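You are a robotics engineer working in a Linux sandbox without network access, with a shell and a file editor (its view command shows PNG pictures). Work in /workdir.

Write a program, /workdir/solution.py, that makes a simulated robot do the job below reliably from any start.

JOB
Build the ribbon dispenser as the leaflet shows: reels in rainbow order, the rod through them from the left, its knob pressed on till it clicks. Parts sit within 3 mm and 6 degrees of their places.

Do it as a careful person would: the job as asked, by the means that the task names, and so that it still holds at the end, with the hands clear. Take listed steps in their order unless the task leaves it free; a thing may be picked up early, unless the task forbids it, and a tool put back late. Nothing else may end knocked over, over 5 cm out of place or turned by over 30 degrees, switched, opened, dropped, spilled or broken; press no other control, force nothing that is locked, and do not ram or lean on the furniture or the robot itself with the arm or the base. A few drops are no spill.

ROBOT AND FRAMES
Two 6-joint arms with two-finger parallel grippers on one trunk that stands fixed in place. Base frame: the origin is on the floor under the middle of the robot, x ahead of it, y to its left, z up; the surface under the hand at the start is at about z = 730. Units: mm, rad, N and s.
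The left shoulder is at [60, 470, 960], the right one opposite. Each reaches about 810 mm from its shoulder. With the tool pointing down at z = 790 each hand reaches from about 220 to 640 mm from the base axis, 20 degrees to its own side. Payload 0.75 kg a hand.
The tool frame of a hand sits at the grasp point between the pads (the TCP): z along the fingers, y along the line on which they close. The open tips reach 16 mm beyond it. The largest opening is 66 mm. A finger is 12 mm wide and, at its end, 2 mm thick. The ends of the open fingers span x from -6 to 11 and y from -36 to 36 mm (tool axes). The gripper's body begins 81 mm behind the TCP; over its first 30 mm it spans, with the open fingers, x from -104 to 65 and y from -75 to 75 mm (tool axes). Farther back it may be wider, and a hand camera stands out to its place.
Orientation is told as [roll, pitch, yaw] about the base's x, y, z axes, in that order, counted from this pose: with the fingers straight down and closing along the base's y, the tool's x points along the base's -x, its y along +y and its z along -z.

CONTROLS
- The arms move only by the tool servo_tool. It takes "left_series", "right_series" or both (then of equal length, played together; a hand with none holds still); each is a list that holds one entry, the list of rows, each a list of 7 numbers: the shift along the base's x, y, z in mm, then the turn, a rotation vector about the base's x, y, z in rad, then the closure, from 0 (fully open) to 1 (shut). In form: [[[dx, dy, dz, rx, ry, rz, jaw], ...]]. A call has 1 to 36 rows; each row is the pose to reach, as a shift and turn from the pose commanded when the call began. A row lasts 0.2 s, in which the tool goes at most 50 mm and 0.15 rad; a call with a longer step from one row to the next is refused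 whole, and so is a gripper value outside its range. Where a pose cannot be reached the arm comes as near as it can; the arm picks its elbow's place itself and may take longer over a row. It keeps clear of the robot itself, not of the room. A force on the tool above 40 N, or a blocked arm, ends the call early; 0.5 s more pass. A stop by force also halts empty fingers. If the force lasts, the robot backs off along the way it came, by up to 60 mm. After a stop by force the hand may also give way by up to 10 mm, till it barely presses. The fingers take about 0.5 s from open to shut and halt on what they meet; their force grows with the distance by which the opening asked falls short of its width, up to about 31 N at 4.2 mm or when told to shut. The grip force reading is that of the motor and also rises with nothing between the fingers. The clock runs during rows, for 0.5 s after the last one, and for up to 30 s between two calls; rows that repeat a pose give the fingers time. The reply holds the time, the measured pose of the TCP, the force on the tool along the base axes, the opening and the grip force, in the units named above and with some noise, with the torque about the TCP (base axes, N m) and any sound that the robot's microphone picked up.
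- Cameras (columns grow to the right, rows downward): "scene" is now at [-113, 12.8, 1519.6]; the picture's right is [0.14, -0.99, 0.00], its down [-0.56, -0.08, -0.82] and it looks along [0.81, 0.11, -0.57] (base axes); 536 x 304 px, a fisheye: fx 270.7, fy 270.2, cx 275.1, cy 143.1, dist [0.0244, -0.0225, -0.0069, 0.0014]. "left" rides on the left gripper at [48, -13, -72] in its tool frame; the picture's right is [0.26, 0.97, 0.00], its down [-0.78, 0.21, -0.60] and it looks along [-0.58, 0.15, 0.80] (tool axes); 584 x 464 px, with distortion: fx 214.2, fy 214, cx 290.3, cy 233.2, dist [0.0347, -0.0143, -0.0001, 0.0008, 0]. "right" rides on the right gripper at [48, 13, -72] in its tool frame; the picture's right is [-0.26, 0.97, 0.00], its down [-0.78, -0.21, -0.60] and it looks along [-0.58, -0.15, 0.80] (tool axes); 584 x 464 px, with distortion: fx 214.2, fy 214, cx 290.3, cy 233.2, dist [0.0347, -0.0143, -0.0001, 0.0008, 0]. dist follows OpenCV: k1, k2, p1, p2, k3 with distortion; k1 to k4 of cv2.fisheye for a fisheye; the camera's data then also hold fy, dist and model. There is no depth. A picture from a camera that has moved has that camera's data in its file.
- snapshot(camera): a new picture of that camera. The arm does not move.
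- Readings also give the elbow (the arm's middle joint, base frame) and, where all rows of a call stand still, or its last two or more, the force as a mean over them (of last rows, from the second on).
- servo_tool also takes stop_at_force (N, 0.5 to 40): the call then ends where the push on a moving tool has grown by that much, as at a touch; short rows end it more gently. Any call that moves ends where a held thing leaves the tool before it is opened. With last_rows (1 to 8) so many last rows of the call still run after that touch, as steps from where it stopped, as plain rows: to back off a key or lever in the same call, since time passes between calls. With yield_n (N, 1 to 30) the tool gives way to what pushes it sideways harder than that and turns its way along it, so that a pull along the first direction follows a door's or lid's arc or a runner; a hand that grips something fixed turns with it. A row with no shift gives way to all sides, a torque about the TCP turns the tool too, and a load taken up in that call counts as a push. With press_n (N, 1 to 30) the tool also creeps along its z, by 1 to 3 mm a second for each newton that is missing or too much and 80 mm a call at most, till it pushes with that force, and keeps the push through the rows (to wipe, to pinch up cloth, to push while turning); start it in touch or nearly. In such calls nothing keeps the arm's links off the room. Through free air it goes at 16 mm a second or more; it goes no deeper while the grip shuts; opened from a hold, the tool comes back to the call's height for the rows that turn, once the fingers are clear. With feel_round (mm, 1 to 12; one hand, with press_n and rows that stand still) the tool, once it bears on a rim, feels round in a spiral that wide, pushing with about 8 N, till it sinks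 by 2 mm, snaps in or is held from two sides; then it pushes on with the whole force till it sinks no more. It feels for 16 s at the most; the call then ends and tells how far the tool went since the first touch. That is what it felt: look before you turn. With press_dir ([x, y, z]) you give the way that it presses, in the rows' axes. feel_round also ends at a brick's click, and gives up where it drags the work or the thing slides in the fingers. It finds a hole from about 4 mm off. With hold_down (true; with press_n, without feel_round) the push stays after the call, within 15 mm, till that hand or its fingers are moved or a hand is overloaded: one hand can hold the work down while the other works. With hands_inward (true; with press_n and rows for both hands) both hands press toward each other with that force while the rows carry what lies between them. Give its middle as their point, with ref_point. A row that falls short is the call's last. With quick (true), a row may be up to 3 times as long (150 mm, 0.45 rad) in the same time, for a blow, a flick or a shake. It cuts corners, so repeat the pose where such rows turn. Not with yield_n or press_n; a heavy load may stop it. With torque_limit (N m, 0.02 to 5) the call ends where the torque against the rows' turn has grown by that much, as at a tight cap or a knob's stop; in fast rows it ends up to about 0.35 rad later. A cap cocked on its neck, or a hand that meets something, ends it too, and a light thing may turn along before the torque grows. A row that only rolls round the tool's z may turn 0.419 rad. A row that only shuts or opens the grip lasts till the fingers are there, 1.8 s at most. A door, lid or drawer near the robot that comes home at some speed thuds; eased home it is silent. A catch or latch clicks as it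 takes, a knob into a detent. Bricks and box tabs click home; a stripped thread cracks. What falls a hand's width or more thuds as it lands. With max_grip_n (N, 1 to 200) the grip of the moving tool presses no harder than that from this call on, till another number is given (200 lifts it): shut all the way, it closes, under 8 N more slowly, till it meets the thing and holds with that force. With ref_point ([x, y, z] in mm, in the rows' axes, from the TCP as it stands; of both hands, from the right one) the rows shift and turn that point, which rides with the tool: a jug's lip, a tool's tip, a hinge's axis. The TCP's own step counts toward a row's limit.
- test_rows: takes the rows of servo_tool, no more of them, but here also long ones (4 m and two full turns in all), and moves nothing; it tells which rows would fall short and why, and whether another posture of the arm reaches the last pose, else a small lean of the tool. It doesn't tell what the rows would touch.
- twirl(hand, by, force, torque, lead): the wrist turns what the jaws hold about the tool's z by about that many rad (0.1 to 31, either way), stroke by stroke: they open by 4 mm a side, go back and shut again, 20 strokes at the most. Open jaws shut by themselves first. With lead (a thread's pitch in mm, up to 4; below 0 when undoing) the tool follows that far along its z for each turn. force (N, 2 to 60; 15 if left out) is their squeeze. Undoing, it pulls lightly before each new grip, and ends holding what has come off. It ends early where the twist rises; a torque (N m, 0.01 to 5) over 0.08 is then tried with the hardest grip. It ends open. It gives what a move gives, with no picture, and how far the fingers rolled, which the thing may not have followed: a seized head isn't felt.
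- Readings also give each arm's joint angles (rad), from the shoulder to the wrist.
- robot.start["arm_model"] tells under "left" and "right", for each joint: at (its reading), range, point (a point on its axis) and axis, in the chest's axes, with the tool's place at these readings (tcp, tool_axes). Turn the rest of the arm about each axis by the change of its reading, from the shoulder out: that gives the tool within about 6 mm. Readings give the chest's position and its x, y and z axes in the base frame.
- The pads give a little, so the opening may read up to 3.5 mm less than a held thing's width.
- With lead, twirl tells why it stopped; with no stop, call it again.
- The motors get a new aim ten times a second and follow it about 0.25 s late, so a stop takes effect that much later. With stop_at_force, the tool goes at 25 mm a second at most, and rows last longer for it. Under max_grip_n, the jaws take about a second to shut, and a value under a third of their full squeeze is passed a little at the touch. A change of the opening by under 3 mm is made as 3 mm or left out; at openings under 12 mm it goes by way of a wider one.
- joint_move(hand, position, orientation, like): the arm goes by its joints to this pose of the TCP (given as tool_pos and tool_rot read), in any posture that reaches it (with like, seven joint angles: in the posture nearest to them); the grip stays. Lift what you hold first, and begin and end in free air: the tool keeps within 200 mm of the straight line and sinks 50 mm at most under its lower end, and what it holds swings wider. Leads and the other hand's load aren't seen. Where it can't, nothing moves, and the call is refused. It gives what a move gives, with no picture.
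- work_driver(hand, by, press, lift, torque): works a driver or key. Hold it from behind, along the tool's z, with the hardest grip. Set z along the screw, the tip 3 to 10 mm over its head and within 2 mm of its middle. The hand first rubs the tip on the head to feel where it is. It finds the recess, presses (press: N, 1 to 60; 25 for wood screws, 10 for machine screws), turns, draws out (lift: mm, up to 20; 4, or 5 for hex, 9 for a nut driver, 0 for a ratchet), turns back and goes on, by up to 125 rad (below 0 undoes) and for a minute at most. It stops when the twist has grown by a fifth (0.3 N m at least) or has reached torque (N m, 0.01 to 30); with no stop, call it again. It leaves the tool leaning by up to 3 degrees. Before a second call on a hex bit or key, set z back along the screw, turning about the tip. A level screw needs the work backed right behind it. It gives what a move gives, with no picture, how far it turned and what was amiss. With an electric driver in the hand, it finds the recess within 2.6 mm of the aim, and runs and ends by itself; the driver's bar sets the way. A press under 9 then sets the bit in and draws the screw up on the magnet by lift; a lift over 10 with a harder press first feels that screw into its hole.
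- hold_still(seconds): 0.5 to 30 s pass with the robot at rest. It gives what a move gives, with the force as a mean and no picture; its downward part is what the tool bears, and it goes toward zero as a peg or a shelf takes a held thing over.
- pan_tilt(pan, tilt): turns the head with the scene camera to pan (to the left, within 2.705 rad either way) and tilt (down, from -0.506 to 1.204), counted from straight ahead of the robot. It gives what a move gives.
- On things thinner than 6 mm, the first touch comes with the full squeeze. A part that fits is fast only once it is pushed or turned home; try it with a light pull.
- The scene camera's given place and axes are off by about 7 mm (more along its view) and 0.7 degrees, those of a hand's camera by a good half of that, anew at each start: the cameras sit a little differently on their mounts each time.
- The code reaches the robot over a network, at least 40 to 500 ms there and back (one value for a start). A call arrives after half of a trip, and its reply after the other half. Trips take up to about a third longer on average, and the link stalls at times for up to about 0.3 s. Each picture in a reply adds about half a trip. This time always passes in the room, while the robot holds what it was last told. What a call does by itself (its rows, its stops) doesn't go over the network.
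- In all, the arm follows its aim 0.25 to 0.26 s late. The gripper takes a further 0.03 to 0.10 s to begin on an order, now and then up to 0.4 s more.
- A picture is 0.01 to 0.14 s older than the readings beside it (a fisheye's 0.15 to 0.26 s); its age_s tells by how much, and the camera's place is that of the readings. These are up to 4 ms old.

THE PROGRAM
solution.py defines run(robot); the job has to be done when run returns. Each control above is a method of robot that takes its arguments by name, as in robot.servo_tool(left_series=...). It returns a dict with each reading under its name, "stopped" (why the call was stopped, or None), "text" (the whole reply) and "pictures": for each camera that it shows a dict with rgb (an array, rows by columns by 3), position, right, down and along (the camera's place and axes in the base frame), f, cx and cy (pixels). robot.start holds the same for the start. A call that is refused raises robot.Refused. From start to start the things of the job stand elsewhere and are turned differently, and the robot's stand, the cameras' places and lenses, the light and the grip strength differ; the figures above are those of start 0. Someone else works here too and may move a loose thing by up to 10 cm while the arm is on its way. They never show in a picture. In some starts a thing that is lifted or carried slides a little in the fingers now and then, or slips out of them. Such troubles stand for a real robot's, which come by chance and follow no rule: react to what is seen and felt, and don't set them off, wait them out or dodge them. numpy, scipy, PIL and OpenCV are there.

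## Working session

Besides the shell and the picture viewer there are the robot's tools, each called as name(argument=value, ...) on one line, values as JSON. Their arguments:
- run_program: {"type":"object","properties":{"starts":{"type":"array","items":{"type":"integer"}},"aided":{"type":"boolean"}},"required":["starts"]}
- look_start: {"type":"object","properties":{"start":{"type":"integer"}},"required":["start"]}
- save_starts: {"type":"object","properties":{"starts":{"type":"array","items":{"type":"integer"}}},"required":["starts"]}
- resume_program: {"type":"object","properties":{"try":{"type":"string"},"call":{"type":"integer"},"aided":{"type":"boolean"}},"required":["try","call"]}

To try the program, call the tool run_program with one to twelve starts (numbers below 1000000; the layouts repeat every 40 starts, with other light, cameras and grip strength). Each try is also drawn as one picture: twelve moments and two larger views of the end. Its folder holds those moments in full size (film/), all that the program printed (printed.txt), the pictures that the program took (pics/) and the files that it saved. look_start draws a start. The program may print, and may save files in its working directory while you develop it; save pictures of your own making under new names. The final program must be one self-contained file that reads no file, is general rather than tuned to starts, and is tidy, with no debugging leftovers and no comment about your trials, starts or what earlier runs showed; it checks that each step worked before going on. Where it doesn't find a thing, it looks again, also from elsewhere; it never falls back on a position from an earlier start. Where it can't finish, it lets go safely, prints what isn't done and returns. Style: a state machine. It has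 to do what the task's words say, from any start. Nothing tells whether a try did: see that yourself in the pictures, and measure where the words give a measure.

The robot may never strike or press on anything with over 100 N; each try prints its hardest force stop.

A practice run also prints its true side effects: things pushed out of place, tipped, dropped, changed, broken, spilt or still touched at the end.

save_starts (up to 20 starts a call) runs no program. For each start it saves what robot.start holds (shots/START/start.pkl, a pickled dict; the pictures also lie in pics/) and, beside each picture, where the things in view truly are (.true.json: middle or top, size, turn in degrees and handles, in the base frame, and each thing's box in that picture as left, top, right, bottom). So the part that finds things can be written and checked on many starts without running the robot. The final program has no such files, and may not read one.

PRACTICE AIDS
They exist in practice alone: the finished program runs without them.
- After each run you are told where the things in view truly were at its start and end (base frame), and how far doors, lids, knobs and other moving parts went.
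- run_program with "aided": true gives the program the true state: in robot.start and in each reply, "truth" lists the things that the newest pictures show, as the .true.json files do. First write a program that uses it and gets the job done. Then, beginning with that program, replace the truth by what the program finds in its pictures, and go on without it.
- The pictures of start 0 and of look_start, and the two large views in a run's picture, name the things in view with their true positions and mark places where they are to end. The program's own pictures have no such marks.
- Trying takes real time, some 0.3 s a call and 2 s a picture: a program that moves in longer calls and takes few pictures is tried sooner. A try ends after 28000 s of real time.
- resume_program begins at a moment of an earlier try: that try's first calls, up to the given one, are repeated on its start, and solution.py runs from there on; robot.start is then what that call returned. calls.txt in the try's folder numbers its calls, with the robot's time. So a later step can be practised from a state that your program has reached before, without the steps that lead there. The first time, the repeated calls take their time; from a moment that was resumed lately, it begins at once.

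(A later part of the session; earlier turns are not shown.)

```bash
cd /workdir; cat src/e_arm.py src/f_parts.py
```

```text
# ---------------------------------------------------------------- the arms

UPPER_ARM, ELBOW_OFFSET = np.hypot(300, 59.55), np.arctan2(59.55, 300)
FOREARM, HAND_LENGTH, WRIST_REACH = 300.0, 199.8, 597.0
JOINT_RANGE = np.array([[-3.0, -1.7, 0.3, -2.95, 0.15, -2.95], [3.0, 1.2, 3.0, 2.95, 2.1, 2.95]])
FINGERS_DOWN = np.diag([-1.0, 1.0, -1.0])
FULL_OPENING = 66.0


class Interrupted(Exception):
    """A step went another way than planned."""


def about_y(angle):
    c, s = np.cos(angle), np.sin(angle)
    return np.array([[c, 0, s], [0, 1, 0], [-s, 0, c]])


def about_z(angle):
    c, s = np.cos(angle), np.sin(angle)
    return np.array([[c, -s, 0], [s, c, 0], [0, 0, 1]])


def eased(count):
    """Shares of a way that starts and ends slowly."""
    return (1 - np.cos(np.pi * np.arange(1, count + 1) / count)) / 2


def kalman(state, covariance, rows, gaps, noise):
    gain = covariance @ rows.T @ np.linalg.inv(rows @ covariance @ rows.T + noise)
    return state + gain @ gaps, covariance - gain @ rows @ covariance


class Linkage:
    """The nominal kinematics of one arm, from its shoulder, with the elbow up."""

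    def __init__(self, sense):
        self.sense = sense

    def forward(self, q):
        """The tool's pose, and the torque of gravity on each joint in N m."""
        swivel = about_z(self.sense * q[0])
        elbow = swivel @ about_y(q[1] + ELBOW_OFFSET) @ Z * UPPER_ARM
        forearm = swivel @ about_y(q[1] + q[2])
        wrist = elbow + forearm[:, 2] * FOREARM
        rolled = forearm @ about_z(self.sense * q[3])
        axes = rolled @ about_y(q[4]) @ about_z(self.sense * q[5])
        hand, lever = 85 * axes[:, 2], skew(-Z).T * 9.81e-3
        loads = (0, swivel[:, 1] @ lever @ (1.1 * elbow + 1.9 * wrist + hand),
                 swivel[:, 1] @ lever @ (1.9 * (wrist - elbow) + hand),
                 self.sense * forearm[:, 2] @ lever @ hand, rolled[:, 1] @ lever @ hand, 0)
        return pose(wrist + axes[:, 2] * HAND_LENGTH, axes), np.array(loads)

    def backward(self, tool, reach=WRIST_REACH):
        """Joint angles for a tool pose, and by how much it lies beyond the reach."""
        wrist = tool[:3, 3] - tool[:3, 2] * HAND_LENGTH
        length = np.linalg.norm(wrist)
        span = np.clip(length, 120, reach)
        inner = np.arccos((UPPER_ARM ** 2 + span ** 2 - FOREARM ** 2) / (2 * UPPER_ARM * span))
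        bend = np.arccos((span ** 2 - UPPER_ARM ** 2 - FOREARM ** 2) / (2 * UPPER_ARM * FOREARM))
        heading, lean = np.arctan2(wrist[1], wrist[0]), np.arccos(wrist[2] / length) - inner
        m = (about_z(heading) @ about_y(lean + bend)).T @ tool[:3, :3]
        q = np.array([self.sense * heading, lean - ELBOW_OFFSET, bend + ELBOW_OFFSET,
                      self.sense * np.arctan2(m[1, 2], m[0, 2]), np.arccos(np.clip(m[2, 2], -1, 1)),
                      self.sense * np.arctan2(m[2, 1], -m[2, 0])])
        return q, abs(length - span)


class Friction:
    """Learns how far each joint rests from its command, by its load and the way it last moved."""

    def __init__(self):
        self.weights = 1e-3 * np.array([[0, 0, 2.5, 0], [0, -1.5, 3, 1.1], [0, -1.3, 2, 0.8]] + [[0, 0, 3.5, 0]] * 3)
        sigmas = [[1.5, 0, 1.5, 0], [4, 1.0, 3, 0.4], [4, 1.2, 2, 0.4]] + [[2, 6, 1.5, 1]] * 3
        self.doubts = [np.diag(1e-6 * np.square(sigma)) for sigma in sigmas]

    @staticmethod
    def features(loads, ways):
        return np.c_[np.ones(6), loads, ways, ways * np.abs(loads)]

    def lead(self, loads, ways):
        return (self.weights * self.features(loads, ways)).sum(1)

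    def learn(self, loads, ways, leads):
        for j in np.flatnonzero(ways):
            row = self.features(loads, ways)[j]
            gap = np.clip(leads[j] - row @ self.weights[j], -0.015, 0.015)
            drifted = self.doubts[j] + np.diag([2e-7, 0, 5e-8, 0])
            self.weights[j], self.doubts[j] = kalman(self.weights[j], drifted, row[None], np.array([gap]), 8e-6)


class Arm:
    """One arm with its hand and camera.

    Its errors (shoulder pose, joint offsets, sag, camera mount) are estimated from located pictures,
    so that tool poses can be read and asked for in the board frame."""

    def __init__(self, robot, name):
        self.robot, self.name = robot, name
        self.side = 1 if name == "left" else -1
        self.linkage, self.friction = Linkage(-self.side), Friction()
        start = robot.start
        chest = pose(start["chest position"], nearest_rotation(np.transpose(start["chest axes"])))
        self.shoulder = chest @ pose(start["arm_model"][name]["point"][1])
        self.mount = inverse(self.read_pose(start)) @ View(start["pictures"][name]).given
        self.opening = FULL_OPENING
        self.held = None
        self.read(start)
        self.command, self.in_step = self.angles, False
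        self.place_board(pose())

    def place_board(self, board):
        """Starts the estimate afresh from a rough pose of the board in the robot's frame."""
        self.root = inverse(board) @ self.shoulder
        self.errors = np.zeros(24)
        self.doubt = np.diag(np.square(np.r_[20, 20, 12, 0.006, 0.006, 0.03, [0.012] * 3, [0.05] * 3,
                                             0, 0.001, 0.0015, 0.008, 0.008, 0, [2.6] * 3, [0.005] * 3]))

    def read_pose(self, reply):
        axes = Rotation.from_euler("xyz", reply[self.name + "_tool_rot"]).as_matrix() @ FINGERS_DOWN
        return pose(reply[self.name + "_tool_pos"], axes)

    def read(self, reply):
        self.angles = np.delete(reply[self.name + "_joint angles"], 2)
        self.width = reply[self.name + "_gripper_width"]

    def tool(self, q=None, errors=None):
        """The true tool pose at the given joint readings."""
        q, errors = self.angles if q is None else q, self.errors if errors is None else errors
        true = q + errors[6:12] + errors[12:18] * self.linkage.forward(q)[1]
        return nudged(self.root, errors[:6]) @ self.linkage.forward(true)[0]

    def lens(self, errors=None):
        """The camera's pose on the tool."""
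        return nudged(self.mount, (self.errors if errors is None else errors)[18:])

    def joints(self, tool, nearly=False):
        """Joint readings for a true tool pose: None where it is out of reach, unless nearly will do."""
        true, beyond = self.linkage.backward(inverse(nudged(self.root, self.errors[:6])) @ tool)
        if beyond > 0 and not nearly:
            return None
        q = true - self.errors[6:12] - self.errors[12:18] * self.linkage.forward(true)[1]
        within = np.clip(q, *JOINT_RANGE)
        return within if nearly or (within == q).all() else None

    def expected_camera(self, q, errors):
        """The camera's pose, how it changes with the errors, and the noise that the readings give it."""
        camera = self.tool(q, errors) @ self.lens(errors)
        rows = np.array([difference(self.tool(q, errors + step) @ self.lens(errors + step), camera) / 1e-4
                         for step in 1e-4 * np.eye(len(errors))]).T
        return camera, rows, rows[:, 6:12] @ rows[:, 6:12].T * 0.0007 ** 2 + spread(0.15, 0.04)

    def snapshot(self):
        """A new picture, with the camera pose expected for it and the covariance of that."""
        view = View(self.robot.snapshot(camera=self.name)["pictures"][self.name])
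        read = inverse(self.shoulder) @ view.given @ inverse(self.mount)
        view.angles = self.linkage.backward(read, UPPER_ARM + FOREARM - 0.1)[0]
        if np.abs(view.angles - self.angles).max() > 0.03:
            view.angles = self.angles
        self.doubt[6:12, 6:12] += np.eye(6) * 0.0003 ** 2
        camera, rows, noise = self.expected_camera(view.angles, self.errors)
        return view, camera, rows @ self.doubt @ rows.T + noise

    def calibrate(self, view):
        """Improves the estimate of the arm's errors with a located view."""
        errors = self.errors
        for _ in range(3):
            camera, rows, noise = self.expected_camera(view.angles, errors)
            gaps = difference(view.pose, camera) + rows @ (errors - self.errors)
            errors, doubt = kalman(self.errors, self.doubt, rows, gaps, noise + 6 * view.covariance)
        self.errors, self.doubt = errors, doubt

    def line(self, goals, pace, start=None):
        """Joint path along straight lines through tool poses, at the given mm a row."""
        path, frame = [], self.tool() if start is None else start
        for goal in goals:
            change = difference(goal, frame)
            length = max(np.linalg.norm(change[:3]), 300 * np.linalg.norm(change[3:]))
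            shares = eased(int(np.ceil(1.4 * length / pace + 1e-6)))
            path += [self.joints(nudged(frame, share * change), nearly=True) for share in shares]
            frame = goal
        return path

    def swing(self, first, last):
        """Joint path straight through joint space."""
        length = np.abs((last - first) * [14, 14, 10, 7, 7, 7]).sum()
        return [first + share * (last - first) for share in eased(int(length) + 2)]

    def commands(self, path):
        """Joint commands that make the readings follow a path in spite of friction and gravity."""
        anchor, ways, result = self.angles, np.zeros(6), []
        for q in path:
            moves = np.abs(q - anchor) > 0.0015
            ways = np.where(moves, np.sign(q - anchor), ways)
            anchor = np.where(moves | (ways * (q - anchor) > 0), q, anchor)
            result.append(anchor + self.friction.lead(self.linkage.forward(anchor)[1], ways))
        self.ways = ways
        return result

    def commanded_pose(self, command):
        return self.shoulder @ self.linkage.forward(command)[0]

    def rows(self, commands):
        origin = self.commanded_pose(self.command)
        closure = 1 - self.opening / FULL_OPENING
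        return [[*difference(self.commanded_pose(q), origin).tolist(), float(closure)] for q in commands]

    def lose_step(self):
        """The controller changed the command itself; it is guessed until the next absolute move."""
        self.command = self.angles + self.friction.lead(self.linkage.forward(self.angles)[1], np.zeros(6))
        self.in_step = False

    def get_in_step(self):
        """In free air: an absolute move on the spot, after which the command is known again."""
        if not self.in_step:
            self.lose_step()
            goal = self.commanded_pose(self.command)
            angles = Rotation.from_matrix(goal[:3, :3] @ FINGERS_DOWN).as_euler("xyz")
            self.read(self.robot.joint_move(hand=self.name, position=goal[:3, 3].tolist(), orientation=angles.tolist(),
                                            like=np.insert(self.angles, 2, 0).tolist()))
            self.in_step = True

    def follow(self, path, free=True):
        """Moves along a joint path. In free air the outcome also teaches the friction model."""
        before = path[max(len(path) - 5, 0)] if len(path) > 5 else self.angles
        drive({self: self.commands(path)})
        if free and self.in_step:
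            moved = self.ways * (self.angles - before) > 0.003
            self.friction.learn(self.linkage.forward(self.angles)[1], self.ways * moved, self.command - self.angles)

    def move(self, *goals, pace=12.0, free=True):
        self.follow(self.line(goals, pace), free)

    def set_opening(self, opening):
        self.opening = opening
        drive({self: [self.command]})


def drive(commands, **options):
    """Plays each arm's joint commands together, in rows and calls of the size that the controller takes."""
    arms = list(commands)
    steps = [np.array([arm.command for arm in arms])]
    for goal in map(np.array, zip(*commands.values())):
        last = steps[-1]
        changes = [difference(arm.commanded_pose(b), arm.commanded_pose(a)) for arm, a, b in zip(arms, last, goal)]
        size = max(max(np.linalg.norm(c[:3]) / 42, np.linalg.norm(c[3:]) / 0.125) for c in changes)
        steps += list(np.linspace(last, goal, int(size) + 2)[1:])
    steps.append(steps[-1])
    for first in range(1, len(steps), 36):
        part = np.array(steps[first:first + 36])
        series = {arm.name + "_series": [arm.rows(part[:, i])] for i, arm in enumerate(arms)}
        reply = arms[0].robot.servo_tool(**series, **options)
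        halted = reply["stopped"] or "out of reach" in reply["text"]
        for i, arm in enumerate(arms):
            arm.read(reply)
            arm.command = part[-1, i]
            if halted:
                arm.lose_step()
        if halted:
            raise Interrupted(reply["stopped"] or "a pose was out of reach")


# ---------------------------------------------------------------- parts and how to hold them

TIP = 16.0
HALF_TURNS = [pose(rotation=turn(np.pi * axis)) for axis in (X, Y, Z)]
SPINS = [pose(rotation=turn(angle * Y)) for angle in np.radians(np.arange(0, 360, 7.5))]
ON_FACE, ON_SIDE = turn(np.pi / 2 * X), turn(np.pi / 2 * Y)


class Grasp:
    """A tool pose on a part: the fingertips reach a given depth beyond a point, leaning about the closing line."""

    def __init__(self, point, closing, lean, depth, width, cost):
        along = turn(np.radians(lean) * closing) @ -Z
        self.pose = pose(np.array(point) + (depth - TIP) * along, np.c_[np.cross(closing, along), closing, along])
        self.width, self.cost = width, cost
        self.opening = min(width + 16, 62 if width < 52 else FULL_OPENING)


class Kind:
    """What is known of a kind of part: its grasps, the turns that leave it alike, and the ways it can lie."""

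    def __init__(self, grasps, symmetries, rests):
        self.grasps, self.symmetries, self.rests = grasps, symmetries, rests
        self.round = len(symmetries) >= len(SPINS)


LEANS = range(-60, 61, 10)
CHEEK_KIND = Kind(
    [Grasp((0, 0, 56), Y, lean, 14, 10, 0) for lean in LEANS]
    + [Grasp((0, 0, 48), X, lean, depth, 54, 3 - depth / 10) for lean in LEANS for depth in (0, 3, 10)],
    [pose(), HALF_TURNS[2]],
    [pose((0, 0, 5), ON_FACE), pose(), pose((0, 0, 27), ON_SIDE)])
REEL_KIND = Kind(
    [Grasp((0, 0, 0), X, lean, depth, 50, 1 - depth / 10) for lean in LEANS for depth in (4, 7, 10)],
    SPINS + [spin @ HALF_TURNS[2] for spin in SPINS],
    [pose((0, 0, 25)), pose((0, 0, 9), ON_FACE)])
ROD_KIND = Kind(
    [Grasp((0, 8, 0), sign * X, sign * lean, depth, 22, 1 - depth / 8)
     for sign in SIGNS for lean in range(-60, 1, 10) for depth in (3, 5, 8)],
    SPINS, [pose((0, 0, 10.9), turn(0.035 * X))])
KNOB_KIND = Kind(
    [Grasp((0, -9, 0), sign * X, sign * lean, depth, 22, 1 - depth / 8)
     for sign in SIGNS for lean in range(0, 91, 10) for depth in (3, 5, 8)],
    SPINS, [pose((0, 0, 11)), pose((0, 0, 0), ON_FACE.T), pose((0, 0, 19), ON_FACE)])
RAIL_KIND = Kind(
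    [Grasp((0, offset, 0), X, lean, depth, 22, (offset / 45) ** 2 + (lean / 50) ** 2 - depth / 5)
     for offset in (-54, -36, -18, 0, 18, 36, 54) for lean in range(-50, 51, 10) for depth in (-1, 1, 3.4)],
    [pose()] + HALF_TURNS, [pose((0, 0, 5)), pose((0, 0, 11), ON_SIDE)])


class Part:
    """A loose part: where it is believed to be, in the board frame, or in the tool's while it is held."""

    def __init__(self, name, kind, shape, colour, frame):
        self.name, self.kind, self.shape, self.colour, self.pose = name, kind, shape, colour, frame
        self.grasp = self.grip = self.grip_doubt = None
        self.skin = np.vstack([shape.corners[::3], shape.edges[::6, :3]])

    def doubt(self, frame, shift, angle):
        """Covariance of its pose from deviations along the outer axes; a round part's spin is left alone."""
        covariance = spread(shift, angle)
        if self.kind.round:
            keep = np.eye(6)
            keep[3:, 3:] -= 0.999 * np.outer(frame[:3, 1], frame[:3, 1])
            covariance = keep @ covariance @ keep.T
        return covariance


def tube(sections, spacing):
    """Points on the skin of a tube through rectangular (z, x0, x1, y0, y1) sections."""
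    points = []
    for first, last in zip(sections, sections[1:]):
        for z, x0, x1, y0, y1 in np.linspace(first, last, int(abs(first[0] - last[0]) / spacing) + 2):
            xs, ys = (np.linspace(a, b, int((b - a) / spacing) + 2) for a, b in ((x0, x1), (y0, y1)))
            points += [(x, y, z) for x in xs for y in (y0, y1)] + [(x, y, z) for x in (x0, x1) for y in ys[1:-1]]
    return np.array(points)


FINGER_SKIN = np.vstack([tube([(TIP, -5.5, 6, 0, 2.5), (4, -9, 11, 0, 6), (-20, -16.5, 17, 2, 13)], 4),
                         tube([(-26, -18, 19, 3, 15), (-52, -26, 23, 6, 26), (-80, -24, 22, 6, 26)], 10)])
BODY_SKIN = np.vstack([tube([(-81, -12, 12, -12, 12), (-81, -40, 25, -28, 28), (-81, -60, 38, -44, 44),
                             (-81, -82, 52, -60, 60), (-81, -104, 65, -75, 75), (-115, -104, 65, -75, 75)], 17),
                       tube([(-135, -70, 60, -55, 55), (-250, -50, 50, -50, 50)], 25),
                       tube([(-66, 38, 62, -24, 24), (-80, 38, 66, -24, 24)], 12)])
SURROUNDINGS = Shape([block((-900, 900), (-1200, 1200), (-50, -6), "mat", traced=False),
                      block((-300, 300), (-900, MAT[2] - 50), (-6, 40), "mat", traced=False),
                      block((-300, 300), (MAT[3] + 80, 900), (-6, 40), "mat", traced=False),
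                      block((MAT[1] + 75, 500), (-900, 900), (-6, 270), "mat", traced=False)])


def finger_skin(opening):
    half = FINGER_SKIN + Y * opening / 2
    return np.vstack([half, half * [1, -1, 1]])


def finger_bodies(tool, opening):
    return [(FINGERS[side], tool @ pose(side * Y * opening / 2)) for side in SIGNS]


def clearance(points, bodies, limit):
    """How far the nearest of the points stays outside the bodies, up to a limit."""
    for shape, frame in bodies:
        local = carry(inverse(frame), points)
        near = ((shape.lows < local.max(0) + limit) & (shape.highs > local.min(0) - limit)).all(1)
        for i in np.flatnonzero(near):
            close = local[((local > shape.lows[i] - limit) & (local < shape.highs[i] + limit)).all(1)]
            if len(close):
                planes = shape.pieces[i].planes
                limit = min(limit, (close @ planes[:, :3].T + planes[:, 3]).max(1).min())
                if limit < 0:
                    return limit
    return limit


def posture_cost(arm, tool):
    """Low for a posture that is upright and far from the arm's limits."""
    q = arm.joints(tool) if tool[2, 2] < -0.3 else None
    if q is None:
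        return np.inf
    return (1.5 * (1 + tool[2, 2]) + 5 * max(0, 1 - q[2]) ** 2 + 40 * max(0, q[1] - 1.05) ** 2
            + 8 * max(0, 0.55 - q[4]) ** 2 + 0.04 * (q[3] ** 2 + q[5] ** 2))


def crowding_cost(tool, grasp, obstacles):
    """Low where the hand has room at a grasp, open and shut, and on its way out."""
    back = tool @ pose(-18 * Z)
    fingers = np.vstack([carry(tool, finger_skin(grasp.width)), carry(tool, finger_skin(grasp.opening)),
                         carry(back, finger_skin(grasp.opening))])
    finger_room = clearance(fingers, obstacles, 3.0)
    body_room = clearance(carry(tool, BODY_SKIN), obstacles, 18.0) if finger_room > 0.5 else 0
    return np.inf if body_room < 5 else 0.5 * (1 - finger_room / 3) + 2 * (1 - body_room / 18) ** 2


class Station:
    """A place where a part is taken or left, with what stands round it. A part may be let go a little high."""

    def __init__(self, part, frame, obstacles, preference=None, heights=(0,)):
        self.frames = [frame @ symmetry for symmetry in part.kind.symmetries]
        self.obstacles, self.preference, self.heights = obstacles, preference, heights

    def options(self, arm, grip):
        """The reachable poses of the part for a tool pose on it, cheapest first."""
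        found = []
        for frame in self.frames:
            cost = posture_cost(arm, frame @ grip)
            if cost < np.inf:
                cost += self.preference(frame @ grip) if self.preference else 0
                found += [(cost + 0.15 * height, shifted(frame, height * Z)) for height in self.heights]
        return sorted(found, key=lambda option: option[0])

    def best(self, options, grip, grasp, bound=np.inf):
        result = (np.inf, None)
        for cost, frame in options:
            if cost >= min(result[0], bound):
                break
            cost += crowding_cost(frame @ grip, grasp, self.obstacles)
            result = min(result, (cost, frame), key=lambda option: option[0])
        return result


class Plan:
    def __init__(self, cost=np.inf, arm=None, grasp=None, start=None, end=None):
        self.cost, self.arm, self.grasp, self.start, self.end = cost, arm, grasp, start, end


def plan_carry(part, source, target, arms, bound=np.inf):
    """The best arm and grasp to take a part from one station to another."""
    candidates = []
    for arm, grasp in itertools.product(arms, part.kind.grasps):
        takes = source.options(arm, grasp.pose)
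        leaves = target.options(arm, grasp.pose) if takes else []
        if leaves:
            candidates.append((grasp.cost + takes[0][0] + leaves[0][0], arm, grasp, takes, leaves))
    plan = Plan(bound)
    for least, arm, grasp, takes, leaves in sorted(candidates, key=lambda candidate: candidate[0]):
        if least >= plan.cost:
            break
        take, start = source.best(takes, grasp.pose, grasp, plan.cost - grasp.cost - leaves[0][0])
        leave, end = target.best(leaves, grasp.pose, grasp, plan.cost - grasp.cost - take)
        if grasp.cost + take + leave < plan.cost:
            plan = Plan(grasp.cost + take + leave, arm, grasp, start, end)
    return plan
```

```bash
cd /workdir; cat src/g_bench.py src/h_job.py; cat dev/mk.sh dev/harness.py dev/tr.sh dev/ov.py dev/lib.py
```

```text
# ---------------------------------------------------------------- the workbench as it is believed to be

class Lost(Interrupted):
    """A part is not where it was believed to be."""


class Bench:
    """The kit and the arms: keeps the belief of where things are, and moves the hands among them."""

    def __init__(self, robot):
        self.robot = robot
        self.left, self.right = self.arms = [Arm(robot, "left"), Arm(robot, "right")]
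        self.base, self.base_doubt = pose(), spread((0.5, 0.5, 0.1), (0.05, 0.05, 0.3))
        self.cheeks = [Part("cheek", CHEEK_KIND, CHEEK, "maple", pose((x, y, 0))) for x, y in CHEEK_STANDS]
        self.reels = [Part("reel", REEL_KIND, REELS[colour], colour, pose((x, y, 27.3)))
                      for colour, (x, y) in zip(RAINBOW, REEL_STANDS)]
        self.rod = Part("rod", ROD_KIND, ROD, "maple", pose(ROD_STAND))
        self.knob = Part("knob", KNOB_KIND, KNOB, "white", pose(KNOB_STAND))
        self.rail = Part("tie rail", RAIL_KIND, RAIL, "walnut", None)
        self.parts = self.cheeks + self.reels + [self.rod, self.knob, self.rail]
        self.working = set(self.arms)

    def resting(self, *without):
        """Everything that is not in a hand, the board and the base first."""
        loose = [(p.shape, p.pose) for p in self.parts if p.pose is not None and p.grip is None and p not in without]
        return [(BOARD, pose()), (BASE, self.base)] + loose

    def obstacles(self, *without):
        return self.resting(*without) + [(SURROUNDINGS, pose())]

    def in_view(self, arm, tool, *without):
        """What a hand's camera has before it."""
        bodies = self.resting(*without) + finger_bodies(tool, arm.width)
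        for holder in self.arms:
            frame = tool if holder is arm else holder.tool()
            if holder is not arm and holder in self.working:
                bodies += finger_bodies(frame, holder.width)
            if holder.held is not None and holder.held not in without:
                bodies.append((holder.held.shape, frame @ holder.held.grip))
        return bodies

    # ------------------------------------------------------------ looking

    def look(self, arm, free=True):
        """A located picture from a hand. One that is taken out of touch with things also calibrates the arm."""
        for _ in range(2):
            view, camera, doubt = arm.snapshot()
            bodies = self.in_view(arm, camera @ inverse(arm.lens()))
            view.share = locate(view, bodies, [0, 1], camera, doubt if free else doubt + spread(0.7, 0.3))
            change = difference(view.pose, camera)
            surprise = change @ np.linalg.solve(doubt + 6 * view.covariance + spread(1.0, 0.3), change)
            if view.share > GOOD_SHARE and surprise < 40:
                if free:
                    arm.calibrate(view)
                balance(view, bodies)
                view.arm, view.tool = arm, view.pose @ inverse(arm.lens())
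                return view
        raise Interrupted(f"the {arm.name} camera could not be located")

    def sight(self, view, part, carrier=np.eye(4)):
        return view, self.in_view(view.arm, view.tool, part), carrier

    def refine_base(self, views):
        sights = [(view, [body for body in self.in_view(view.arm, view.tool) if body[0] is not BASE], pose())
                  for view in views]
        doubt = self.base_doubt + spread((0.15, 0.15, 0.02), (0.01, 0.01, 0.08))
        frame, doubt, _, share = fit_body(BASE, sights, self.base, doubt, (3, 2))
        if share > GOOD_SHARE:
            self.base, self.base_doubt = frame, 4 * doubt

    def coloured(self, part, frame, view):
        """The share of a part's visible faces that have its colours, were it at the given pose."""
        seen, colours = face_colours(view, part.shape, frame, self.sight(view, part)[1])
        return resembles(view, seen, colours).sum() / (len(seen) + 5)

    def refit(self, part, views, shift=(2, 2, 0.5), angle=(1.5, 1.5, 3)):
        """Fits a resting part near its believed pose; tells whether it is there."""
        doubt = part.doubt(part.pose, shift, angle)
        sights = [self.sight(view, part) for view in views]
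        frame, _, _, share = fit_body(part.shape, sights, part.pose, doubt, (9, 5, 3, 2))
        there = share > GOOD_SHARE and max(self.coloured(part, frame, view) for view in views) > GOOD_COLOUR
        if there:
            part.pose = frame
        return there

    def spot(self, part, view):
        """Searches a whole view for a part that lies loose; tells whether it was found."""
        sight, best = self.sight(view, part), 0
        for filled, frame in sightings(view, sight[1], part.shape, part.colour, part.kind.rests)[:6]:
            if filled > 0.4:
                doubt = part.doubt(frame, (5, 5, 1), (2, 2, 8))
                frame, _, score, share = fit_body(part.shape, [sight], frame, doubt, (12, 8, 5, 3, 2))
                if score > best and share > GOOD_SHARE and self.coloured(part, frame, view) > GOOD_COLOUR:
                    part.pose, best = frame, score
        return best > 0

    def watch_grip(self, view):
        """Updates how the held part sits in the fingers, allowing that it has slid; gives its pose."""
        part = view.arm.held
        sights = [self.sight(view, part, view.tool)]
        steady = part.grip_doubt + part.doubt(part.grip, 0.15, 0.2)
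        slid = part.grip_doubt + part.doubt(part.grip, (4, 0.5, 4), (1.5, 7, 1.5))
        first = fit_body(part.shape, sights, part.grip, steady, (3, 2))
        second = fit_body(part.shape, sights, part.grip, slid, (18, 12, 7, 4, 2))
        grip, doubt, _, share = second if second[2] > 1.12 * first[2] else first
        if share < GOOD_SHARE / 2:
            raise Interrupted(f"the {part.name} is not seen as it was held")
        part.grip, part.grip_doubt = grip, 2 * doubt
        return view.tool @ grip

    # ------------------------------------------------------------ moving

    def room(self, arm, q):
        """The free space round a hand and its load at a posture, up to 20 mm."""
        points = [finger_skin(max(arm.width, arm.opening) if arm.held is None else arm.width)[::2], BODY_SKIN]
        if arm.held is not None:
            points.append(carry(arm.held.grip, arm.held.skin))
        return clearance(carry(arm.tool(q), np.vstack(points)), self.obstacles(), 20.0)

    def travel(self, arm, goal):
        """Takes a hand from free air to a pose in free air, over whatever lies between."""
        for other in self.working - {arm}:
            if other.held is None:
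                self.park(other)
        self.working.add(arm)
        arm.get_in_step()
        here, end = arm.tool(), arm.joints(goal, nearly=True)
        for height in (0, 90, 120, 150, 180, 220):
            tops = [shifted(frame, max(height - frame[2, 3], 0) * Z) for frame in (here, goal)]
            rise = arm.line(tops[:1], 30) if height > here[2, 3] else []
            fall = arm.line([goal], 30, tops[1]) if height > goal[2, 3] else []
            swing = arm.swing(rise[-1] if rise else arm.angles, arm.joints(tops[1], nearly=True))
            needed = min(18, self.room(arm, arm.angles) + 0.1 * height, self.room(arm, end) + 0.1 * height) - 0.5
            if all(self.room(arm, q) > needed for q in swing):
                break
        arm.follow(rise + swing + fall)

    def park(self, arm):
        """Puts an empty hand away at its own side."""
        self.working.discard(arm)
        arm.get_in_step()
        here = arm.tool()
        rise = arm.line([shifted(here, max(170 - here[2, 3], 1) * Z)], 30)
        home = arm.linkage.backward(pose((270, -arm.side * 60, 30), FINGERS_DOWN))[0]
        arm.follow(rise + arm.swing(rise[-1], home))

    def viewpoint(self, arm, target, distance, heading=0.0, tilt=0.5):
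        """The tool pose whose camera looks at a point, tilted from the vertical toward a heading."""
        axes = turn(heading * Z) @ turn((0.63 - tilt) * Y) @ FINGERS_DOWN
        sight = axes @ arm.mount[:3, 2]
        return pose(np.asarray(target) - distance * sight - axes @ arm.mount[:3, 3], axes)

    def reach(self, arm, goal, tolerance=1.0, pace=10.0, tries=3):
        """Moves in a straight line to a tool pose in free air, and corrects what is left."""
        for _ in range(tries):
            arm.move(goal, pace=pace)
            if np.linalg.norm(difference(goal, arm.tool())[:3]) < tolerance:
                break


# ---------------------------------------------------------------- the job

SURVEY_VIEWS = ((0.0, 0.6, 270), (1.3, 0.6, 210), (0.0, 1.0, 240), (-1.2, 0.5, 200), (-2.2, 0.35, 190), (0.3, 0.25, 200))


def camera_toward_robot(tool):
    """A preference for poses whose camera sees the work from the front."""
    return 0.5 * (1 + tool[0, 0])


class Job:
    """The state machine: each state does one thing, checks it, and returns the next state."""

    def __init__(self, robot):
        self.robot = robot
        self.bench = Bench(robot)
        self.part = self.plan = None

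    def find_kit(self):
        bench = self.bench
        board, match = find_board(View(self.robot.start["pictures"]["scene"]), bench.resting())
        for arm in bench.arms:
            arm.place_board(board)
        return self.survey

    def survey(self):
        bench, views = self.bench, []
        for arm in (bench.right, bench.left):
            target = np.clip(carry(arm.root, (400, -arm.side * 290, 0)), (-70, -220, 0), (30, 260, 0))
            for heading, tilt, distance in SURVEY_VIEWS:
                bench.travel(arm, bench.viewpoint(arm, target, distance, -arm.side * heading, tilt))
                try:
                    views.append(bench.look(arm))
                except Interrupted as trouble:
                    print(trouble)
        bench.refine_base(views)
        for reel in bench.reels:
            seen = [tint(face_colours(view, reel.shape, reel.pose, bench.sight(view, reel)[1])[0]) - view.neutral
                    for view in views]
            seen = np.vstack(seen)
            hue = unit(seen[np.linalg.norm(seen, axis=1) > 0.25].mean(0))
            reel.scores = [hue @ unit(tint(np.array(COLOURS[colour], float))) for colour in RAINBOW]
        order = linear_sum_assignment(-np.array([reel.scores for reel in bench.reels]).T)[1]
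        bench.reels = [bench.reels[i] for i in order]
        for reel, colour in zip(bench.reels, RAINBOW):
            reel.name, reel.colour, reel.shape = colour + " reel", colour, REELS[colour]
        any(bench.spot(bench.rail, view) for view in views)
        return self.experiment

    def take(self, part, plan):
        bench, arm, grasp = self.bench, plan.arm, plan.grasp
        part.pose = plan.start
        arm.opening = grasp.opening
        bench.travel(arm, part.pose @ grasp.pose @ pose(-50 * Z))
        if not bench.refit(part, [bench.look(arm)]):
            raise Lost(part.name)
        bench.reach(arm, part.pose @ grasp.pose, 1.0)
        view = bench.look(arm)
        if not bench.refit(part, [view], (1, 1, 0.3)):
            raise Lost(part.name)
        arm.set_opening(0)
        view = bench.look(arm, free=False)
        doubt = part.doubt(part.pose, (1.5, 1.5, 0.3), (2, 2, 2))
        frame, doubt, _, share = fit_body(part.shape, [bench.sight(view, part)], part.pose, doubt, (6, 3, 2))
        part.grasp, part.grip = grasp, inverse(view.tool) @ frame
        part.grip_doubt = 2 * both(view.tool[:3, :3].T) @ doubt @ both(view.tool[:3, :3]) + part.doubt(part.grip, 0.3, 0.4)
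        arm.held = part
        arm.move(shifted(arm.tool(), 35 * Z), pace=8, free=False)
        bench.watch_grip(bench.look(arm))

    def experiment(self):
        bench = self.bench
        part = bench.cheeks[0]
        goal = bench.base @ pose((0, CHEEK_Y, BASE_TOP - TAB_DEPTH))
        obstacles = bench.obstacles(part)
        plan = plan_carry(part, Station(part, part.pose, obstacles, camera_toward_robot),
                          Station(part, goal, obstacles, camera_toward_robot), bench.arms)
        self.take(part, plan)
        arm = plan.arm
        bench.travel(arm, shifted(plan.end, 40 * Z) @ inverse(part.grip))
        for height in (18, 12.5, 12.5, 12.5, 7, -1):
            view = bench.look(arm)
            frame = bench.watch_grip(view)
            print(np.round(difference(frame, plan.end) * [1, 1, 1, 57, 57, 57], 2))
            arm.move(shifted(plan.end, height * Z) @ inverse(part.grip), pace=3, free=height > 10)
        frame = bench.watch_grip(bench.look(arm, False))
        print(np.round(difference(frame, plan.end) * [1, 1, 1, 57, 57, 57], 2))
        return None

    def step(self, state):
        return state()

    def run(self, state=None):
        state = state or self.find_kit
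        while state:
            state = self.step(state)


def run(robot):
    Job(robot).run()
#!/bin/bash
# mk.sh [checkpoint glob] [hook file] : dev build;   mk.sh final : clean build
cd /workdir; cat src/[a-y]_*.py > dev/prog.py; python3 -m py_compile dev/prog.py || exit 1
if [ "$1" = final ]; then cp dev/prog.py solution.py; exit; fi
{ echo "import sys; sys.path.insert(0,'/workdir/dev'); import harness; from prog import *; import prog as P; hook=None"; [ -n "$2" ] && cat dev/$2; echo "def run(robot): harness.run(robot,'$1' or None,hook)"; } > solution.py
"""dev wrapper: logs calls, traces fits, checkpoints"""
import sys, os, pickle, time, shutil, traceback, glob, copy
import numpy as np
import prog as P
np.set_printoptions(precision=1,suppress=True,linewidth=200)
D=np.array([1,1,1,57.3,57.3,57.3])
class Link:
    def __init__(s,robot,n=0): s.r=robot; s.start=robot.start; s.Refused=robot.Refused; s.n=n; s.log=[]; s.t=0
    def __getattr__(s,name):
        if name.startswith('__'): raise AttributeError
        def f(**k):
            r=getattr(s.r,name)(**k); s.n+=1; s.t=r.get('t',s.t)
            s.log.append((s.n,name,k,{a:b for a,b in r.items() if a!='pictures'}))
            if r.get('stopped'): say('STOPPED',r['stopped'])
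            snd=[l for l in r['text'].split('\n') if 'sound' in l or 'heard' in l or 'click' in l or 'thud' in l]
            if snd: say('SOUND',snd)
            return r
        return f
    def __reduce__(s): return (int,())
L=None; TR=open('trace.txt','w'); FITS=[]
def say(*a): print('%3d %4.0f'%(L.n,L.t),*a,file=TR,flush=True)
P.say=say
def wrap(cls,name,after):
    f=getattr(cls,name)
    def g(*a,**k):
        r=f(*a,**k); after(r,*a,**k); return r
    setattr(cls,name,g)
def small(v):
    v=copy.copy(v); v.rgb=v.rgb.astype(np.uint8); v.arm=v.arm and v.arm.name; return v
def names(bodies):
    N={id(getattr(P,n)):n for n in('BOARD','BASE','CHEEK','ROD','KNOB','RAIL')}; N.update({id(s):'REELS["%s"]'%c for c,s in P.REELS.items()}); N.update({id(s):'FINGERS[%d]'%c for c,s in P.FINGERS.items()})
    return [(N.get(id(s)),f.copy()) for s,f in bodies]
def install():
    loc=P.locate
    def locate(view,bodies,fixed,prior,cov):
        t=time.time(); sh=loc(view,bodies,fixed,prior,cov); view.n=L.n
        say('  cam %.2f'%sh,P.difference(view.pose,prior)*D,'%.1fs'%(time.time()-t))
        os.makedirs('views',exist_ok=True); pickle.dump((small(view),names(bodies),prior,cov),open('views/%03d.pkl'%L.n,'wb')); return sh
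    P.locate=locate
    fb=P.fit_body
    def fit_body(shape,sights,prior,cov,reaches,start=None):
        r=fb(shape,sights,prior,cov,reaches,start); nm=names([(shape,prior)])[0][0]
        say('    fit',nm,'%.0f %.2f'%r[2:],P.difference(r[0],prior)*D,'sd',np.sqrt(np.diag(r[1]))*D)
        FITS.append((L.n,nm,[(getattr(v,'n',0),names(b),c) for v,b,c in sights],prior,cov,reaches,r)); return r
    P.fit_body=fit_body
    wrap(P.Bench,'coloured',lambda r,*a: say('      colour %.2f'%r))
    wrap(P.Arm,'follow',lambda r,a,path,*x,**k: say('  move',a.name[0],len(path),'at',a.tool()[:3,3],'err',P.difference(a.tool(),a.tool(path[-1]))*D,'F',np.array(L.log[-1][3][a.name+'_force']).round().astype(int)))
    wrap(P.Arm,'set_opening',lambda r,a,o: say('  jaw',a.name[0],o,a.width))
    pc=P.plan_carry
    def plan_carry(part,*a,**k):
        t=time.time(); p=pc(part,*a,**k)
        if p.arm: say('plan',part.name,p.arm.name,'%.1f'%p.cost,'take',np.round((p.start@p.grasp.pose)[:3,2]*10),'cam',np.round((p.start@p.grasp.pose)[:3,0]*10),'leave',np.round((p.end@p.grasp.pose)[:3,2]*10),'cam',np.round((p.end@p.grasp.pose)[:3,0]*10),p.end[:3,3],'tcp',p.grasp.pose[:3,3],'%.1fs'%(time.time()-t))
        else: say('no plan',part.name)
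        return p
    P.plan_carry=plan_carry
    st=P.Job.step
    def step(job,state):
        say('STATE',state.__name__,getattr(job.part,'name',''))
        os.makedirs('ck',exist_ok=True); pickle.dump((job,state.__name__,L.n),open('ck/%03d_%s.pkl'%(L.n,state.__name__),'wb'))
        return st(job,state)
    P.Job.step=step
    def pr(*a): say('PRINT',*a); print(*a)
    P.print=pr
    P.Shape.__reduce__=lambda s:(shape_named,(names([(s,np.eye(4))])[0][0],))
    P.Kind.__reduce__=lambda s:(shape_named,([n for n in dir(P) if getattr(P,n) is s][0],))
def shape_named(n): return eval(n,vars(P))
def run(robot,resume=None,hook=None):
    global L
    L=Link(robot); install(); shutil.copy(P.__file__,'prog.py.txt'); t=time.time()
    try:
        if resume:
            job,state,L.n=pickle.load(open(glob.glob('/workdir/runs/'+resume)[0],'rb'))
            job.robot=job.bench.robot=L
            for a in job.bench.arms: a.robot=L
            state=getattr(job,state)
        else: job=P.Job(L); state=None
        if hook: state=hook(job,state) or state
        job.run(state)
    finally:
        say('END real %.0f s'%(time.time()-t)); pickle.dump(L.log,open('log.pkl','wb')); pickle.dump(FITS,open('fits.pkl','wb'))
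#!/bin/bash
# tr.sh [run prefix] [from] [to] : print a trace
d=$(ls -d /workdir/runs/${1}* | tail -1); awk -v a=${2:-0} -v b=${3:-99999} '$1>=a && $1<=b' $d/trace.txt | sed 's/  */ /g; s/\[ /[/g; s/\. / /g; s/\.\]/]/g'
# ov.py run out scale cols half  n[:x,y,z] ...   crops of logged views with the last fit of each drawn
from lib import *
sys.path.insert(0,'/workdir/dev'); import prog
run=sorted(glob.glob(f'/workdir/runs/{sys.argv[1]}*'))[-1]; s=float(sys.argv[3]); cols=int(sys.argv[4]); half=int(sys.argv[5]); ims=[]
F=pickle.load(open(run+'/fits.pkl','rb'))
def B(b): return [(eval(n),f) for n,f in b]
for a in sys.argv[6:]:
    raw=a.endswith('r'); a=a.rstrip('r'); n=int(a.split(':')[0]); v,b,prior,cov=pickle.load(open(f'{run}/views/{n:03d}.pkl','rb')); v.rgb=v.rgb.astype(np.float32)
    fs=[f for f in F if any(x[0]==n for x in f[2])]; sets=[]; c=None
    if fs:
        f=fs[-1]; _,bb,car=[x for x in f[2] if x[0]==n][0]; fr=car@f[6][0]; c=fr[:3,3]; b=[(f[1],fr)]+bb
        sets=[edge_traces(v,[0],B(b),2,2.0),edge_traces(v,[1,2],B(b),2,3.0)]
    else: sets=[edge_traces(v,[0,1],B(b),2),grid_traces(v,B(b),2)]
    if ':' in a: c=[float(x) for x in a.split(':')[1].split(',')]
    im=overlay(v,[] if raw else sets,around(v,c,half) if half and c is not None else None,s,.75); cv2.putText(im,str(n),(3,14),0,.5,(0,255,255)); ims.append(im)
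show(sys.argv[2],tile(ims,cols))
import glob, pickle, json, time, sys, os
for _f in sorted(glob.glob('/workdir/src/[a-y]_*.py')): exec(compile(open(_f).read(),_f,'exec'))
np.set_printoptions(precision=2,suppress=True,linewidth=170)
def pics(run):
    L=pickle.load(open(glob.glob(f'/workdir/runs/{run}*/log.pkl')[0],'rb')); out=[]; last=None
    for n,k,r in L:
        if 'left_tool_pos' in r: last=r
        for c,p in (r.get('pictures') or {}).items(): out.append((c,p,last,r))
    return out
def show(name,im): cv2.imwrite(f'/workdir/v/{name}.png',np.clip(im,0,255).astype(np.uint8)[:,:,::-1])
def tile(ims,cols):
    H=max(i.shape[0] for i in ims)+3; W=max(i.shape[1] for i in ims)+3
    o=np.zeros(((len(ims)+cols-1)//cols*H,cols*W,3),np.uint8)
    for k,i in enumerate(ims): o[k//cols*H:k//cols*H+i.shape[0],k%cols*W:k%cols*W+i.shape[1]]=i
    return o
def overlay(view,sets,box=None,s=2,g=0.7,flip=True):
    im=(255*(view.rgb/255)**g).astype(np.uint8); H,W=im.shape[:2]
    if flip: im=im[::-1,::-1]
    x0,y0,x1,y1=box or (0,0,W,H)
    im=cv2.copyMakeBorder(np.ascontiguousarray(im),400,400,400,400,0)
    im=cv2.resize(im[400+y0:400+y1,400+x0:400+x1],None,fx=s,fy=s,interpolation=cv2.INTER_CUBIC)
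    for t in sets:
        if not len(t.points): continue
        gap,w=t.match(view,t.points,1.0); px=view.pixels(view.project(t.points)[0])
        if flip: px=[W-1,H-1]-px
        for p,gp,ww in zip((px-[x0,y0]+.5)*s-.5,gap,w):
            c=(0,255,0) if abs(gp)<.5 and ww>.03 else (255,255,0) if abs(gp)<1.2 and ww>.01 else (255,0,0)
            cv2.circle(im,(int(p[0]*8),int(p[1]*8)),8,c,-1,cv2.LINE_AA,3)
    return im
def around(view,point,r):
    p=[583,463]-view.pixels(view.project(np.array([point],float))[0])[0]; x,y=int(p[0]),int(p[1]); return (x-r,y-r,x+r,y+r)
def kit(rail=None):
    b=[(BOARD,pose()),(BASE,pose())]+[(CHEEK,pose((x,y,0))) for x,y in CHEEK_STANDS]+[(ROD,pose(ROD_STAND)),(KNOB,pose(KNOB_STAND))]
    b+=[(REELS[c],pose((x,y,27))) for c,(x,y) in zip(['yellow','blue','orange','green','red','purple'],REEL_STANDS)]
    if rail is not None: b.append((RAIL,pose((rail[0],rail[1],5),turn([0,0,np.radians(rail[2]+90)]))))
    return b
NC={'left':np.array([[0.256,-0.7758,-0.5767,48.15],[0.9667,0.2055,0.1527,-13.05],[0,-0.5965,0.8026,-72.12],[0,0,0,1]]),
'right':np.array([[-0.256,-0.7758,-0.5767,48.86],[0.9667,-0.2055,-0.1527,12.43],[0,-0.5965,0.8026,-72.22],[0,0,0,1]])}
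for _h in NC: _u,_s,_v=np.linalg.svd(NC[_h][:3,:3]); NC[_h][:3,:3]=_u@_v
def fingers(tool,w): return [(FINGERS[s],tool@pose((0,s*w/2,0))) for s in SIGNS]
def truth(s):
    T={}
    for f in glob.glob(f'/workdir/shots/{s}/pics/*.true.json'):
        for t in json.load(open(f))['things']: T[(t['name'],tuple(t['centre']))]=t
    return list(T.values())
def origin(s): return np.array([t['centre'] for t in truth(s) if t['name']=='ribbon project board'][0])+[30,-20,-5]
class Fake:
    def __init__(s,n): s.start=pickle.load(open(f'/workdir/shots/{n}/start.pkl','rb'))
    def snapshot(s,camera): return s.start
```

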